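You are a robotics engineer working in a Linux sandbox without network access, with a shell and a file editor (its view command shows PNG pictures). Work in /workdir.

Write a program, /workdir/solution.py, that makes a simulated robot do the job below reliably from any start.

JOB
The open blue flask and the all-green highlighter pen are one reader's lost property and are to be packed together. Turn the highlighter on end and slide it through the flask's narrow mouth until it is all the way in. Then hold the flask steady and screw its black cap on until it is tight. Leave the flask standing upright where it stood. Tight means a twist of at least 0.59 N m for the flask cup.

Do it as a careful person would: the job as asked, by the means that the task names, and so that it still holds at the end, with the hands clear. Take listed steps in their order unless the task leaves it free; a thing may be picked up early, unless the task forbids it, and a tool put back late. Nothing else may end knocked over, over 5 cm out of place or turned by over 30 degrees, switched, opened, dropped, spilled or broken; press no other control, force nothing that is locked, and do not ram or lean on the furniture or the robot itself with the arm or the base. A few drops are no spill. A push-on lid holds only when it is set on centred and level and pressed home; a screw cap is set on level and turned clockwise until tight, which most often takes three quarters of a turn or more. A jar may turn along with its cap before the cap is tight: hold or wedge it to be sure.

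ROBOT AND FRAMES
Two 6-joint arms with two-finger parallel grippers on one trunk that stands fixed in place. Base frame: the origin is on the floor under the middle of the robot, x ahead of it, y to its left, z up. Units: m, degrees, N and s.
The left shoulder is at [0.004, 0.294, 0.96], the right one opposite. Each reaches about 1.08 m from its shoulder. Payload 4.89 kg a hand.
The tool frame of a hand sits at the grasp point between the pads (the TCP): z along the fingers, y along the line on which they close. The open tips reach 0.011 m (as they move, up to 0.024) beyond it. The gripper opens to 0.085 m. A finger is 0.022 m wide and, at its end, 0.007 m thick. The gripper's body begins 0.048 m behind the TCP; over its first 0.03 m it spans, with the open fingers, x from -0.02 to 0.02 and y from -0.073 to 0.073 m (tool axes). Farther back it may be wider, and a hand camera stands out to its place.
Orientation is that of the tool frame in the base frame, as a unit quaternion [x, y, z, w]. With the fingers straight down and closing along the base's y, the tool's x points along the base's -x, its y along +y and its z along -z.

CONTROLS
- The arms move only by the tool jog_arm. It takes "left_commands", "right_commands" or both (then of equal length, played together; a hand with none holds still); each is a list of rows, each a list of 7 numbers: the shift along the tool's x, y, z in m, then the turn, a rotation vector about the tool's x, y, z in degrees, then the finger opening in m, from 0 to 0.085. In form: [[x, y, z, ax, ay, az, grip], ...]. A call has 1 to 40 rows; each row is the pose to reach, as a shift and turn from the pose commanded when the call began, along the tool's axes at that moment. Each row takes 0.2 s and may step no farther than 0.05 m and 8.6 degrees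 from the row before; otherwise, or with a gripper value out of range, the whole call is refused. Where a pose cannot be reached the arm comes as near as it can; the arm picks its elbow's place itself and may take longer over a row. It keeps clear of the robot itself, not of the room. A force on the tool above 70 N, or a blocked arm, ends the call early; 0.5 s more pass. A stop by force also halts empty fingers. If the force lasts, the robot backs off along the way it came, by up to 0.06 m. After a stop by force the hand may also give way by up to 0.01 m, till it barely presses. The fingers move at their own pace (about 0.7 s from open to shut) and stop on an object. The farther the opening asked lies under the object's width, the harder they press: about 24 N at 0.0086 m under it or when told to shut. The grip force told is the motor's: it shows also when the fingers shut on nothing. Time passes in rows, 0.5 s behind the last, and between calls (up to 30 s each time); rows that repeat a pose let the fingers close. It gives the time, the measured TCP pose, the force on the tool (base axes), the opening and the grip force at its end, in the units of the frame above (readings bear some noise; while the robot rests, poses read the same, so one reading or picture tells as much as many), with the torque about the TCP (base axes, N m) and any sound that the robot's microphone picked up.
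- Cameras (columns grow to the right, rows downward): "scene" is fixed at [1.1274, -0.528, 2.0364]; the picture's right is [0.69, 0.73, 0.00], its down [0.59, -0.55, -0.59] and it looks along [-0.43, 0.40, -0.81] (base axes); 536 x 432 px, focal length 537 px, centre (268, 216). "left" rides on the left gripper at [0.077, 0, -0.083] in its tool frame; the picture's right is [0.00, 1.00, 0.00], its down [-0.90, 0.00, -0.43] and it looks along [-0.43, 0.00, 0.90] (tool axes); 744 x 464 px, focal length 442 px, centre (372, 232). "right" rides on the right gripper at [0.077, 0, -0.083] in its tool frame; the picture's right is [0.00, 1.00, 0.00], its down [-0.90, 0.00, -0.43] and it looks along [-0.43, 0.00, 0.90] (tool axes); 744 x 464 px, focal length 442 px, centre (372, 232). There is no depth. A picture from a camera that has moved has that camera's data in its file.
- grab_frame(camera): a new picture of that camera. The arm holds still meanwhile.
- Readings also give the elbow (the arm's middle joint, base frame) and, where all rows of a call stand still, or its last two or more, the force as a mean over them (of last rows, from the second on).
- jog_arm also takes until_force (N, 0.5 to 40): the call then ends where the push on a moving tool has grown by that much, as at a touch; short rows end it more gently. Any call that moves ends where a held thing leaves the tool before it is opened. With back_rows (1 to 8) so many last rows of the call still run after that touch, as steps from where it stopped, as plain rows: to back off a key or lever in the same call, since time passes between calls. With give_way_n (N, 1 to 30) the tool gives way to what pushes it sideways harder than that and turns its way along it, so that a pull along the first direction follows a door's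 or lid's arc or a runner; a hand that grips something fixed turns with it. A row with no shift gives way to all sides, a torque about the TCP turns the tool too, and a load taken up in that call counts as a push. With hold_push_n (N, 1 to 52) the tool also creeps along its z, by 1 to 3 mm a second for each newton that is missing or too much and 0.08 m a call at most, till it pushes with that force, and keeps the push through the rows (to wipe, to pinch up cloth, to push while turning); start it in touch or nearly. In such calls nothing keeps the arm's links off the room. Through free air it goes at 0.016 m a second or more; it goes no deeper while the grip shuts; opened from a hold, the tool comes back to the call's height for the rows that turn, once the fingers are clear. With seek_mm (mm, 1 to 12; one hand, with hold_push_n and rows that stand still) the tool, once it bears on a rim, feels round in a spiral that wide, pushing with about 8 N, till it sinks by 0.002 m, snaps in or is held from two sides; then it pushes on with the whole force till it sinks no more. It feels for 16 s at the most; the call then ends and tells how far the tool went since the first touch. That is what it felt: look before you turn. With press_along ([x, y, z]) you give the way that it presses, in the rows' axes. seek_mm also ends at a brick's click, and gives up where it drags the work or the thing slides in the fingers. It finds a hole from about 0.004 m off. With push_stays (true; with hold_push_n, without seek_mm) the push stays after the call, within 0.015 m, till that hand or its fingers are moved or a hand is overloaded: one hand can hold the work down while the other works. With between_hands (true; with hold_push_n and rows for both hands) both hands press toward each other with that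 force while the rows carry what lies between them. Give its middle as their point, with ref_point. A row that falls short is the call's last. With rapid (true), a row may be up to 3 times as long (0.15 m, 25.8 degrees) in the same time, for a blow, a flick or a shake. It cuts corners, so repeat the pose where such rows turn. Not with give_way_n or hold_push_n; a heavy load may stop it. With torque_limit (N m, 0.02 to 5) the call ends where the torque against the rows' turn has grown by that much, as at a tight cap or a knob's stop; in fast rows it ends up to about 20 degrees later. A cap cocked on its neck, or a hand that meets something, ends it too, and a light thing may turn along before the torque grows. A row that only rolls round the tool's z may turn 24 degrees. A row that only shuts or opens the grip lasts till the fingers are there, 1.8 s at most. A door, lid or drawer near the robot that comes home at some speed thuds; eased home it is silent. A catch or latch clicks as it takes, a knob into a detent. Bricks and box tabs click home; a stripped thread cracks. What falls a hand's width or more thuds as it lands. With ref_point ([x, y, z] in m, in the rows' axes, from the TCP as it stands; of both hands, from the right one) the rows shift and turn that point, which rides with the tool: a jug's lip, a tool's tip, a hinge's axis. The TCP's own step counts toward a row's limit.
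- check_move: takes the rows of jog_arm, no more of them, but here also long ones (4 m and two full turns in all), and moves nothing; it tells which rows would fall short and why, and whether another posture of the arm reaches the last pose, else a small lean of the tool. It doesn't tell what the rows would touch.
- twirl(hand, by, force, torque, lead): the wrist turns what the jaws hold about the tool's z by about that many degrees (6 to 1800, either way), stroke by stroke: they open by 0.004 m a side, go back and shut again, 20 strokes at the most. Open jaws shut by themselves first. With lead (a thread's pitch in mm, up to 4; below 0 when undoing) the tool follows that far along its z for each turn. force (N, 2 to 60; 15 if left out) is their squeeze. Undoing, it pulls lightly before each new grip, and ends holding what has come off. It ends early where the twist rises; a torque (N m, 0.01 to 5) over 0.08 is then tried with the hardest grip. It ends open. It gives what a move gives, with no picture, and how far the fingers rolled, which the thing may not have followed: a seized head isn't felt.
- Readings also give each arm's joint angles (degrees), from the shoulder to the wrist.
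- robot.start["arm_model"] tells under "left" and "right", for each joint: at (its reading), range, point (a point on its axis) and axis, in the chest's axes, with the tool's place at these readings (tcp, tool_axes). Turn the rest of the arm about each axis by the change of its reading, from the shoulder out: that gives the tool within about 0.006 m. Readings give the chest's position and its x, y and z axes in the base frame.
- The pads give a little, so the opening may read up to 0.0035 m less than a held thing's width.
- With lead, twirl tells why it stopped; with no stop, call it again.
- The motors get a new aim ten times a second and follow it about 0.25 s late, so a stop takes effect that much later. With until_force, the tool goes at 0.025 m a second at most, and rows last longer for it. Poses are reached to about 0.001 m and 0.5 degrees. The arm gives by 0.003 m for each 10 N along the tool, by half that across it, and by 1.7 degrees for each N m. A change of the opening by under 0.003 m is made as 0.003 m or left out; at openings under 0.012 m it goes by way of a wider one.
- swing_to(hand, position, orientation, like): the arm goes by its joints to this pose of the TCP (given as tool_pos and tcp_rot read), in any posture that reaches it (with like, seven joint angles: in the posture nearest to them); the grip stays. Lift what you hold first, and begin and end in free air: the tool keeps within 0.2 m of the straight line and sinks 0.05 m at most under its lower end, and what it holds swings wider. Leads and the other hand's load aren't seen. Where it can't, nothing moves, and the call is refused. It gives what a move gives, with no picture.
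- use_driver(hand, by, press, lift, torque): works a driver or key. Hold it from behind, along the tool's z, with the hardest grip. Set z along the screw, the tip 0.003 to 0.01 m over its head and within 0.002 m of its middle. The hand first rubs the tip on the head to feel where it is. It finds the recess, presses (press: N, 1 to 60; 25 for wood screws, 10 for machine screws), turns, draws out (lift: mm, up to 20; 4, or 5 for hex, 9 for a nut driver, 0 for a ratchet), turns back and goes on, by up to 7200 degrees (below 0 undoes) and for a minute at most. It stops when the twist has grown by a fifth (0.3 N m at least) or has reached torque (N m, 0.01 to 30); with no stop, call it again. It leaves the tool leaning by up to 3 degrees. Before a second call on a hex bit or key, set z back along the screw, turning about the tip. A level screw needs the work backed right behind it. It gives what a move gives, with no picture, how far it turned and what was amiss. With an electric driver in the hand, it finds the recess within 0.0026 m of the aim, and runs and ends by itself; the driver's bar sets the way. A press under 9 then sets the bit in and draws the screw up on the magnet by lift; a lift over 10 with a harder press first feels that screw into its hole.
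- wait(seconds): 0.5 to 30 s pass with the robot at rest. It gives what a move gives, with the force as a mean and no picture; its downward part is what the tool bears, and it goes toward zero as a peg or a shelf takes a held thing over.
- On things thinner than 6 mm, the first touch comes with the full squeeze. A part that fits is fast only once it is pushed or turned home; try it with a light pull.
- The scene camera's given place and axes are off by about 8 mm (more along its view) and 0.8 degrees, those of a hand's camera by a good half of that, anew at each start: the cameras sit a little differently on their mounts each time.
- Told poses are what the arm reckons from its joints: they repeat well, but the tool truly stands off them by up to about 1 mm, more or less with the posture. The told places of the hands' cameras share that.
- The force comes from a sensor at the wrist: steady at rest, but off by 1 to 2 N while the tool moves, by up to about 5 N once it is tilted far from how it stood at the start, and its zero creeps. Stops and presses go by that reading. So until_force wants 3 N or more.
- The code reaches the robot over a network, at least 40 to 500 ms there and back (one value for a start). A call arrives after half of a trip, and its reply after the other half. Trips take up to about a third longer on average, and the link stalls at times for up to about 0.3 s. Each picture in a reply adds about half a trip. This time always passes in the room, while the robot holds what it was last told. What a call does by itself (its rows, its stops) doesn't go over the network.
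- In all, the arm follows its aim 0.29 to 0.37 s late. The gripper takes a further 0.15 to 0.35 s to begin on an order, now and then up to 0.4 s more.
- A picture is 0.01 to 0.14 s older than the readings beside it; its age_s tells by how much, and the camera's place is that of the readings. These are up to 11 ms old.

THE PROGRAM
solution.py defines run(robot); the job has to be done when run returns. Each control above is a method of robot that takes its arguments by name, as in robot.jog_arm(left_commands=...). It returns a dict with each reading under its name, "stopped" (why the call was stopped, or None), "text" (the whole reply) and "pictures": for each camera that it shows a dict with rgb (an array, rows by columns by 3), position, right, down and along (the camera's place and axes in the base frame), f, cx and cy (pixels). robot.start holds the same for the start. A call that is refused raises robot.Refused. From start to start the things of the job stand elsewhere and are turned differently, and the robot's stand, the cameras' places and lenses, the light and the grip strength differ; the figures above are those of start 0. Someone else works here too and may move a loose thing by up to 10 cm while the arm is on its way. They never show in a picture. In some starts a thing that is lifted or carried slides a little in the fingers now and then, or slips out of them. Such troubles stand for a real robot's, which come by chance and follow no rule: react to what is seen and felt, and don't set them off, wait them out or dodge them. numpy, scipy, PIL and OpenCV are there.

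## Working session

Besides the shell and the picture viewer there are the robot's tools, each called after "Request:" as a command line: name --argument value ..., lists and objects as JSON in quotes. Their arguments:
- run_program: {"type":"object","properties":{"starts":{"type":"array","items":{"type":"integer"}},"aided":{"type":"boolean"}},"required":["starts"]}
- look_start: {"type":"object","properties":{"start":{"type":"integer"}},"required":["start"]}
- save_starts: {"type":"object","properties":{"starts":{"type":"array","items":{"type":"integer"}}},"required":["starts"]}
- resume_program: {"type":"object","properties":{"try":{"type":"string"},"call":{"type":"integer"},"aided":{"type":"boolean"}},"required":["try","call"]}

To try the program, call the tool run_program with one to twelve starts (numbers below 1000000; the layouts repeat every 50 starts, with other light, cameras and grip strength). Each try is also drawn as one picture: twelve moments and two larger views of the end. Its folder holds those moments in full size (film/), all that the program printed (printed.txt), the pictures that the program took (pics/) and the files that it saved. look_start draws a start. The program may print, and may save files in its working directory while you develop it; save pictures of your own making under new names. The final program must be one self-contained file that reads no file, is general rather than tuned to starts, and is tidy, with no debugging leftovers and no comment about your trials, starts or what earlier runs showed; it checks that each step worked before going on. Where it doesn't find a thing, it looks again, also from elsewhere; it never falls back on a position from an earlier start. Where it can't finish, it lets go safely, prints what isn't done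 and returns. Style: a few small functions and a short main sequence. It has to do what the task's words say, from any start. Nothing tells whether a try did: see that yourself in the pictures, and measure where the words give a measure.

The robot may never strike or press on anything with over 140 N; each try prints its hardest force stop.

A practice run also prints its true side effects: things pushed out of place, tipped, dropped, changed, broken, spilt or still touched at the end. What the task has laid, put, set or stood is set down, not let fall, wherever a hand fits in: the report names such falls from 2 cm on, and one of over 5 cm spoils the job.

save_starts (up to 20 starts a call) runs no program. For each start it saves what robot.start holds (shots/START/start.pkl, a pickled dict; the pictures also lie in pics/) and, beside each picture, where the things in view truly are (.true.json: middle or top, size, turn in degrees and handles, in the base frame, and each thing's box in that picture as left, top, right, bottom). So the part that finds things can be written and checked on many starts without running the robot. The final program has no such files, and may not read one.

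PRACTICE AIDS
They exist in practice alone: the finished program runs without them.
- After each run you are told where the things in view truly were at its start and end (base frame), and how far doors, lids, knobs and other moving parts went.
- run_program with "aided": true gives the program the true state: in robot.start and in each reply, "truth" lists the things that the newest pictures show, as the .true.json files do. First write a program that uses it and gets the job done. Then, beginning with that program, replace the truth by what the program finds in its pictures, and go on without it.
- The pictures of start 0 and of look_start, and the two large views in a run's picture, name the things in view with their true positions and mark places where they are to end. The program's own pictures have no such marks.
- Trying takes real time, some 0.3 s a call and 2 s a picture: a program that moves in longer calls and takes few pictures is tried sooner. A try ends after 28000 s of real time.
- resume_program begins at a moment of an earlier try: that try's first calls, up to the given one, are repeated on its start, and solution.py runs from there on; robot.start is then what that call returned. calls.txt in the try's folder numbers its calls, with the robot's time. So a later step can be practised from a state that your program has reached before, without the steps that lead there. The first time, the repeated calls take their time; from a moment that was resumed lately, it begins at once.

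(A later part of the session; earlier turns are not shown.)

```bash
cd /workdir && ls && cat dev.py && cat plan.py && cat kin.py && cat solution.py && cat sheet.py
```

```text
__pycache__
dev.py
kin.py
m.png
m_hand.png
m_scene0.png
m_scene10.png
m_scene20.png
pics
plan.py
runs
sheet.py
shots
show.py
solution.py
start0
import numpy as np, pickle
from scipy.spatial.transform import Rotation as Rot
np.set_printoptions(precision=4,suppress=True,linewidth=160)
def tool_axes(yaw,pitch):
    return Rot.from_euler('ZY',[yaw,-pitch],degrees=True).as_matrix()@np.diag([-1.,1,-1])
LOG=[]
class Hand:
    def __init__(s, robot, side):
        s.robot, s.side = robot, side
        s.take(robot.start); s.grip = 0.085
    def take(s, r):
        s.r = r
        s.p = np.array(r[s.side+'_tool_pos']); s.R = Rot.from_quat(r[s.side+'_tcp_rot']).as_matrix()
        q=r[s.side+'_joint angles']; guess=(q[0]-q[6])*(1 if s.side=='right' else -1)
        y=s.R[:,1]; yaw=np.degrees(np.arctan2(-y[0],y[1])); yaw=guess+(yaw-guess+180)%360-180
        s.pose=np.r_[s.p,yaw,np.degrees(np.arctan2(-s.R[2,0],-s.R[2,2]))]
    def say(s,tag):
        r=s.r; k=s.side
        print(tag,k,'t',r['time_s'],'pose',s.pose,'F',r[k+'_wrist_force'],'T',r[k+'_ft_torque'],'w',r[k+'_width'],r[k+'_finger_force'],'q',r[k+'_joint angles'],'STOP' if r['stopped'] else '',r['stopped'] or '')
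        ex=[l for l in r['text'].split('\n') if not l.startswith(('left_','right_','chest','time_s')) and 'joints allow' not in l]
        if ex: print('      ',ex)
    def move(s, goal=None, grip=None, step=0.04, hold=2, tag='move', **kw):
        goal=s.pose if goal is None else np.array(goal,float)
        if grip is not None: s.grip = grip
        a=s.pose; d=goal-a
        n = int(max(1, np.ceil(np.linalg.norm(d[:3])/step), np.ceil(np.linalg.norm(d[3:])/7)))
        xs=[a+d*k/n for k in range(1,n+1)]+[goal]*hold
        while xs:
            part,xs=xs[:40],xs[40:]
            rows=[[float(v) for v in [*(s.R.T@(x[:3]-s.p)),*Rot.from_matrix(s.R.T@tool_axes(*x[3:])).as_rotvec(degrees=True),s.grip]] for x in part]
            r = s.robot.jog_arm(**{s.side+'_commands': rows}, **kw)
            s.take(r); s.say(tag)
        return r
    def by(s,dx=0,dy=0,dz=0,dyaw=0,dpitch=0,**kw):
        return s.move(s.pose+[dx,dy,dz,dyaw,dpitch],**kw)
    def shot(s,tag,cam=None):
        cam=cam or s.side
        g=s.robot.grab_frame(camera=cam); p=g['pictures'][cam]
        LOG.append(dict(tag=tag,cam=cam,pic=p,pose=s.pose.copy(),p=s.p,R=s.R,truth=g.get('truth')))
        print('shot',tag,cam,[(t['name'][:9],t['centre'],t.get('yaw'),t.get('tilt')) for t in g.get('truth') or [] if 'flask' in t['name'] or 'high' in t['name']])
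        pickle.dump(LOG,open('log.pkl','wb'))
        return g
def thing(r,name):
    return [t for t in r['truth'] if name in t['name']][0]
import numpy as np
from scipy.spatial.transform import Rotation

TABLE = 0.75
UPPER_ARM, FOREARM, SIDE_STEP, WRIST, HAND = 0.425, 0.392, 0.1333, 0.0997, 0.242

def wrap(angle):
    return (angle + 180) % 360 - 180

def heading(yaw):
    return np.array([np.cos(np.radians(yaw)), np.sin(np.radians(yaw)), 0.0])

def tool_axes(yaw, pitch):
    turn = Rotation.from_euler("ZY", np.stack([yaw, -pitch], -1), degrees=True)
    return turn.as_matrix() * [-1, 1, -1]

def between(start, goal, step=0.03, turn=6.0):
    change = goal - start
    count = int(max(np.linalg.norm(change[:3]) / step, np.linalg.norm(change[3:]) / turn)) + 1
    return start + np.outer(np.arange(1, count + 1) / count, change)

def posture(base, mirror, poses):
    """joint angles (deg) and link spheres"""
    tcp, axes = poses[:, :3], tool_axes(poses[:, 3], poses[:, 4])
    x, y, z = axes.transpose(2, 0, 1)
    wrist = tcp - HAND * z
    dx, dy, _ = (wrist - base).T
    with np.errstate(invalid="ignore"):
        pan = np.arctan2(dy, dx) - mirror * np.arcsin(SIDE_STEP / np.hypot(dx, dy))
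        out = np.stack([np.cos(pan), np.sin(pan), 0 * pan], 1)
        side = np.cross([0, 0, 1], out)
        link = np.cross(z, side)
        link /= np.linalg.norm(link, axis=1, keepdims=True)
        knuckle = wrist - WRIST * link
        far, high = np.sum((knuckle - base) * out, 1), knuckle[:, 2] - base[2]
        bend = np.arccos((far**2 + high**2 - UPPER_ARM**2 - FOREARM**2) / (2 * UPPER_ARM * FOREARM))
    lean = np.arctan2(far, high) - np.arctan2(FOREARM * np.sin(bend), UPPER_ARM + FOREARM * np.cos(bend))
    dip = np.arctan2(link[:, 2], np.sum(link * out, 1))
    joints = np.degrees([mirror * pan, lean, bend, lean + bend + dip, np.arccos(mirror*np.sum(z * side, 1)),
                         mirror*np.arctan2(np.sum(y * link, 1), -np.sum(x * link, 1))]).T
    elbow = base + UPPER_ARM * (np.sin(lean)[:, None] * out + np.outer(np.cos(lean), [0, 0, 1]))
    return joints, dict(elbow=elbow,wrist=wrist,knuckle=knuckle)
if __name__=='__main__':
    import kin
    np.set_printoptions(precision=2,suppress=True,linewidth=160)
    d,_=kin.layout(3)
    rng=np.random.default_rng(0)
    for side,m in (('left',-1),('right',1)):
        K=kin.Kin(d,side); base=np.array([0.06,-0.42*m,0.96])
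        for i in range(5):
            p=np.array([0.5,-0.1*m,1.0,30*m,20])+rng.uniform(-1,1,5)*[0.1,0.1,0.1,90,45]
            q=K.track(K.at,np.r_[d[side+'_tool_pos'],0,0],p)
            j,_=posture(base,m,p[None])
            print(side,None if q is None else np.degrees(q),j[0])
import numpy as np, pickle, json
from scipy.spatial.transform import Rotation as Rot
def tool_axes(yaw,pitch):
    return Rot.from_euler('ZY',[yaw,-pitch],degrees=True).as_matrix()@np.diag([-1.,1,-1])
class Kin:
    def __init__(s,start,side):
        m=start['arm_model'][side]; k=[0,1,3,4,5,6]
        s.at=np.radians(m['at'])[k]; s.range=np.radians(m['range'])[k]
        s.pt=np.array(m['point'])[k]+start['chest position']; s.ax=np.array(m['axis'])[k]
        s.ax/=np.linalg.norm(s.ax,axis=1)[:,None]
        s.tcp=np.array(m['tcp'])+start['chest position']; s.R0=np.array(m['tool_axes']).T
    def fk(s,q):
        R=np.eye(3);t=np.zeros(3);P=[];A=[]
        T=Rot.from_rotvec(s.ax*(q-s.at)[:,None]).as_matrix()
        for p,a,Ti in zip(s.pt,s.ax,T):
            P.append(R@p+t);A.append(R@a)
            R=R@Ti; t=P[-1]-R@p
        return R@s.tcp+t,R@s.R0,np.array(P),np.array(A)
    def ik(s,q,p,R):
        for _ in range(30):
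            pc,Rc,P,A=s.fk(q)
            e=np.r_[p-pc,Rot.from_matrix(R@Rc.T).as_rotvec()]
            if np.abs(e).max()<2e-4: return q
            J=np.r_[np.cross(A,pc-P).T,A.T]
            d=J.T@np.linalg.solve(J@J.T+1e-5*np.eye(6),e)
            q=q+d*min(1,0.3/np.abs(d).max())
        return None
    def track(s,q,a,b):
        n=int(max(np.abs(b-a)[:3].max()/0.05,np.abs(b-a)[3:].max()/10))+1
        for k in range(1,n+1):
            x=a+(b-a)*k/n
            q=s.ik(q,x[:3],tool_axes(*x[3:]))
            if q is None: return None
        return q
def layout(s):
    d=pickle.load(open(f'shots/{s}/start.pkl','rb')); th={}
    for c in ['scene','left','right']:
        for t in json.load(open(f'shots/{s}/pics/000_{c}.true.json'))['things']: th[t['name']]=t
    return d,th
import sys; sys.path.insert(0,'/workdir')
from dev import *
def run(robot):
    R = Hand(robot, 'right'); L = Hand(robot, 'left'); R.grip=0.0
    F=np.array([0.729,-0.105])
    R.say=lambda tag: None
    def rep(tag):
        r=R.r
        ex=[l for l in r['text'].split('\n') if not l.startswith(('left_','right_','chest','time_s','stopped in')) and 'joints allow' not in l]
        print(tag,r['time_s'],R.pose,'T',r['right_ft_torque'],'F',r['right_wrist_force'],[(t['centre'],t['yaw'],t['tilt']) for t in r['truth'] if 'cup' in t['name']],ex)
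    for dx,dy,tilt in [(0.001,0,0),(-0.001,0,0),(0,0.001,0),(0,-0.0015,0),(0.0025,0,0),(0,-0.004,0),(0,0,1.5),(0,0,3)]:
        o=np.array([dx,dy])-0.028*tool_axes(150,tilt)[:2,2]
        R.move([*(F+o),1.045,150,tilt]); R.move([*(F+o),1.045,150,tilt]); rep(f'over {dx} {dy} {tilt}')
        R.move([*(F+o),0.97,150,tilt],step=0.004,until_force=5); rep('  down')
        if R.pose[2]>1.0:
            R.move(hold=2,hold_push_n=10,seek_mm=6); rep('  seek')
            R.move([*R.pose[:2],0.97,150,tilt],step=0.004,until_force=5); rep('  down')
        R.move([*R.pose[:2],1.045,150,tilt],step=0.004,until_force=15); rep('  up')
import sys,pickle
from PIL import Image,ImageDraw
L=pickle.load(open(sys.argv[1]+'/log.pkl','rb'))
if len(sys.argv)>2: L=L[int(sys.argv[2]):int(sys.argv[3])]
w,h=496,310; n=len(L); c=4
W=Image.new('RGB',(w*c,h*((n+c-1)//c)))
for i,l in enumerate(L):
    im=Image.fromarray(l['pic']['rgb']); im.thumbnail((w,h)); ImageDraw.Draw(im).text((4,4),f"{i} {l['tag']} {l['cam']}",fill='yellow'); W.paste(im,((i%c)*w,(i//c)*h))
W.save('m.png')
```

```bash
cd /workdir && python sheet.py runs/005_start3 && cp m.png m1.png && python sheet.py runs/007_start3 && cp m.png m2.png; ls start0/pics; python -c "
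import pickle
for r in ['005','007']:
    for l in pickle.load(open(f'runs/{r}_start3/log.pkl','rb')): print(r,l['tag'],l['cam'],l['pose'].round(3))
"; cat shots/0/pics/000_scene.true.json | head -80
```

```text
000_left.json
000_left.png
000_right.json
000_right.png
000_scene.json
000_scene.png
005 pen_high left [ 0.417  0.374  1.1    0.    -0.   ]
005 pen_mid left [4.1600e-01 3.7400e-01 8.6000e-01 8.0991e+01 6.2000e-02]
005 pen_low left [ 0.423  0.413  0.82  80.917 -0.087]
005 pen_grasped left [ 0.423  0.414  0.776 80.917 -0.087]
005 pen_lifted left [ 0.423  0.413  0.876 81.079 -0.136]
005 pen_carry left [  0.45    0.099   1.149 -57.797  -0.   ]
005 pen_over left [ 3.7000e-01 -6.6000e-02  1.1410e+00 -5.7298e+01  8.9787e+01]
005 pen_over scene [ 3.7000e-01 -6.6000e-02  1.1410e+00 -5.7298e+01  8.9787e+01]
005 pen_in left [ 3.7000e-01 -6.7000e-02  1.0190e+00 -5.7732e+01  8.9954e+01]
005 pen_in scene [ 3.7000e-01 -6.7000e-02  1.0190e+00 -5.7732e+01  8.9954e+01]
005 pen_gone left [ 3.7000e-01 -6.7000e-02  1.0190e+00 -5.7700e+01  9.0156e+01]
005 side1 left [ 3.1400e-01  2.0000e-02  1.0510e+00 -5.7189e+01  8.9819e+01]
005 side2 left [ 3.2600e-01  4.0000e-03  9.0000e-01 -5.7759e+01  7.0287e+01]
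005 inside right [ 0.379 -0.081  1.1    0.     0.115]
005 inside2 right [ 4.3900e-01 -8.1000e-02  1.0790e+00  1.5000e-02 -1.5174e+01]
005 cap_high right [ 0.32  -0.3    1.1   -0.114  0.114]
005 cap_mid right [ 0.32  -0.3    0.901  0.     0.115]
007 cap_around right [ 0.32  -0.3    0.78   0.     0.115]
007 cap_grasped right [ 0.32  -0.3    0.78   0.     0.115]
007 cap_lifted right [ 0.32  -0.3    1.08   0.     0.115]
007 around left [  0.376  -0.077   0.89  -57.414  69.918]
007 held left [  0.376  -0.077   0.89  -57.599  69.989]
007 cap_offset_a right [ 0.319 -0.081  1.06   0.     0.115]
007 cap_offset_b right [ 0.44  -0.081  1.06   0.114 -0.344]
007 cap_over right [ 0.378 -0.081  1.045  0.    -0.   ]
007 cap_over scene [ 0.378 -0.081  1.045  0.    -0.   ]
007 cap_on right [ 0.379 -0.081  0.984  0.     0.115]
007 cap_on scene [ 0.379 -0.081  0.984  0.     0.115]
007 cap_pushed right [ 0.379 -0.081  0.984  0.     0.115]
007 turned right [ 3.79000e-01 -8.10000e-02  9.82000e-01 -1.34972e+02  1.06000e-01]
007 twirled right [ 0.378 -0.081  0.982 54.257 -0.152]
007 done right [ 3.7800e-01 -8.0000e-02  1.0820e+00  5.4258e+01 -3.0000e-03]
007 done left [ 3.2000e-01  1.2000e-02  8.9000e-01 -5.7510e+01  7.0026e+01]
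007 done left [ 3.2100e-01  1.2000e-02  1.0100e+00 -5.7892e+01  4.9884e+01]
{"time_s": 0.0, "things": [{"name": "highlighter", "centre": [0.684, 0.388, 0.758], "size": [0.122, 0.017, 0.017], "yaw": 21.0, "tilt": 0, "foot_top_z": [0.75, 0.767], "box": [370, 204, 411, 223]}, {"name": "vacuum flask", "centre": [0.729, -0.105, 0.876], "size": [0.076, 0.076, 0.253], "yaw": 155.0, "tilt": 0, "foot_top_z": [0.75, 1.003], "box": [268, 273, 301, 345]}]}
```

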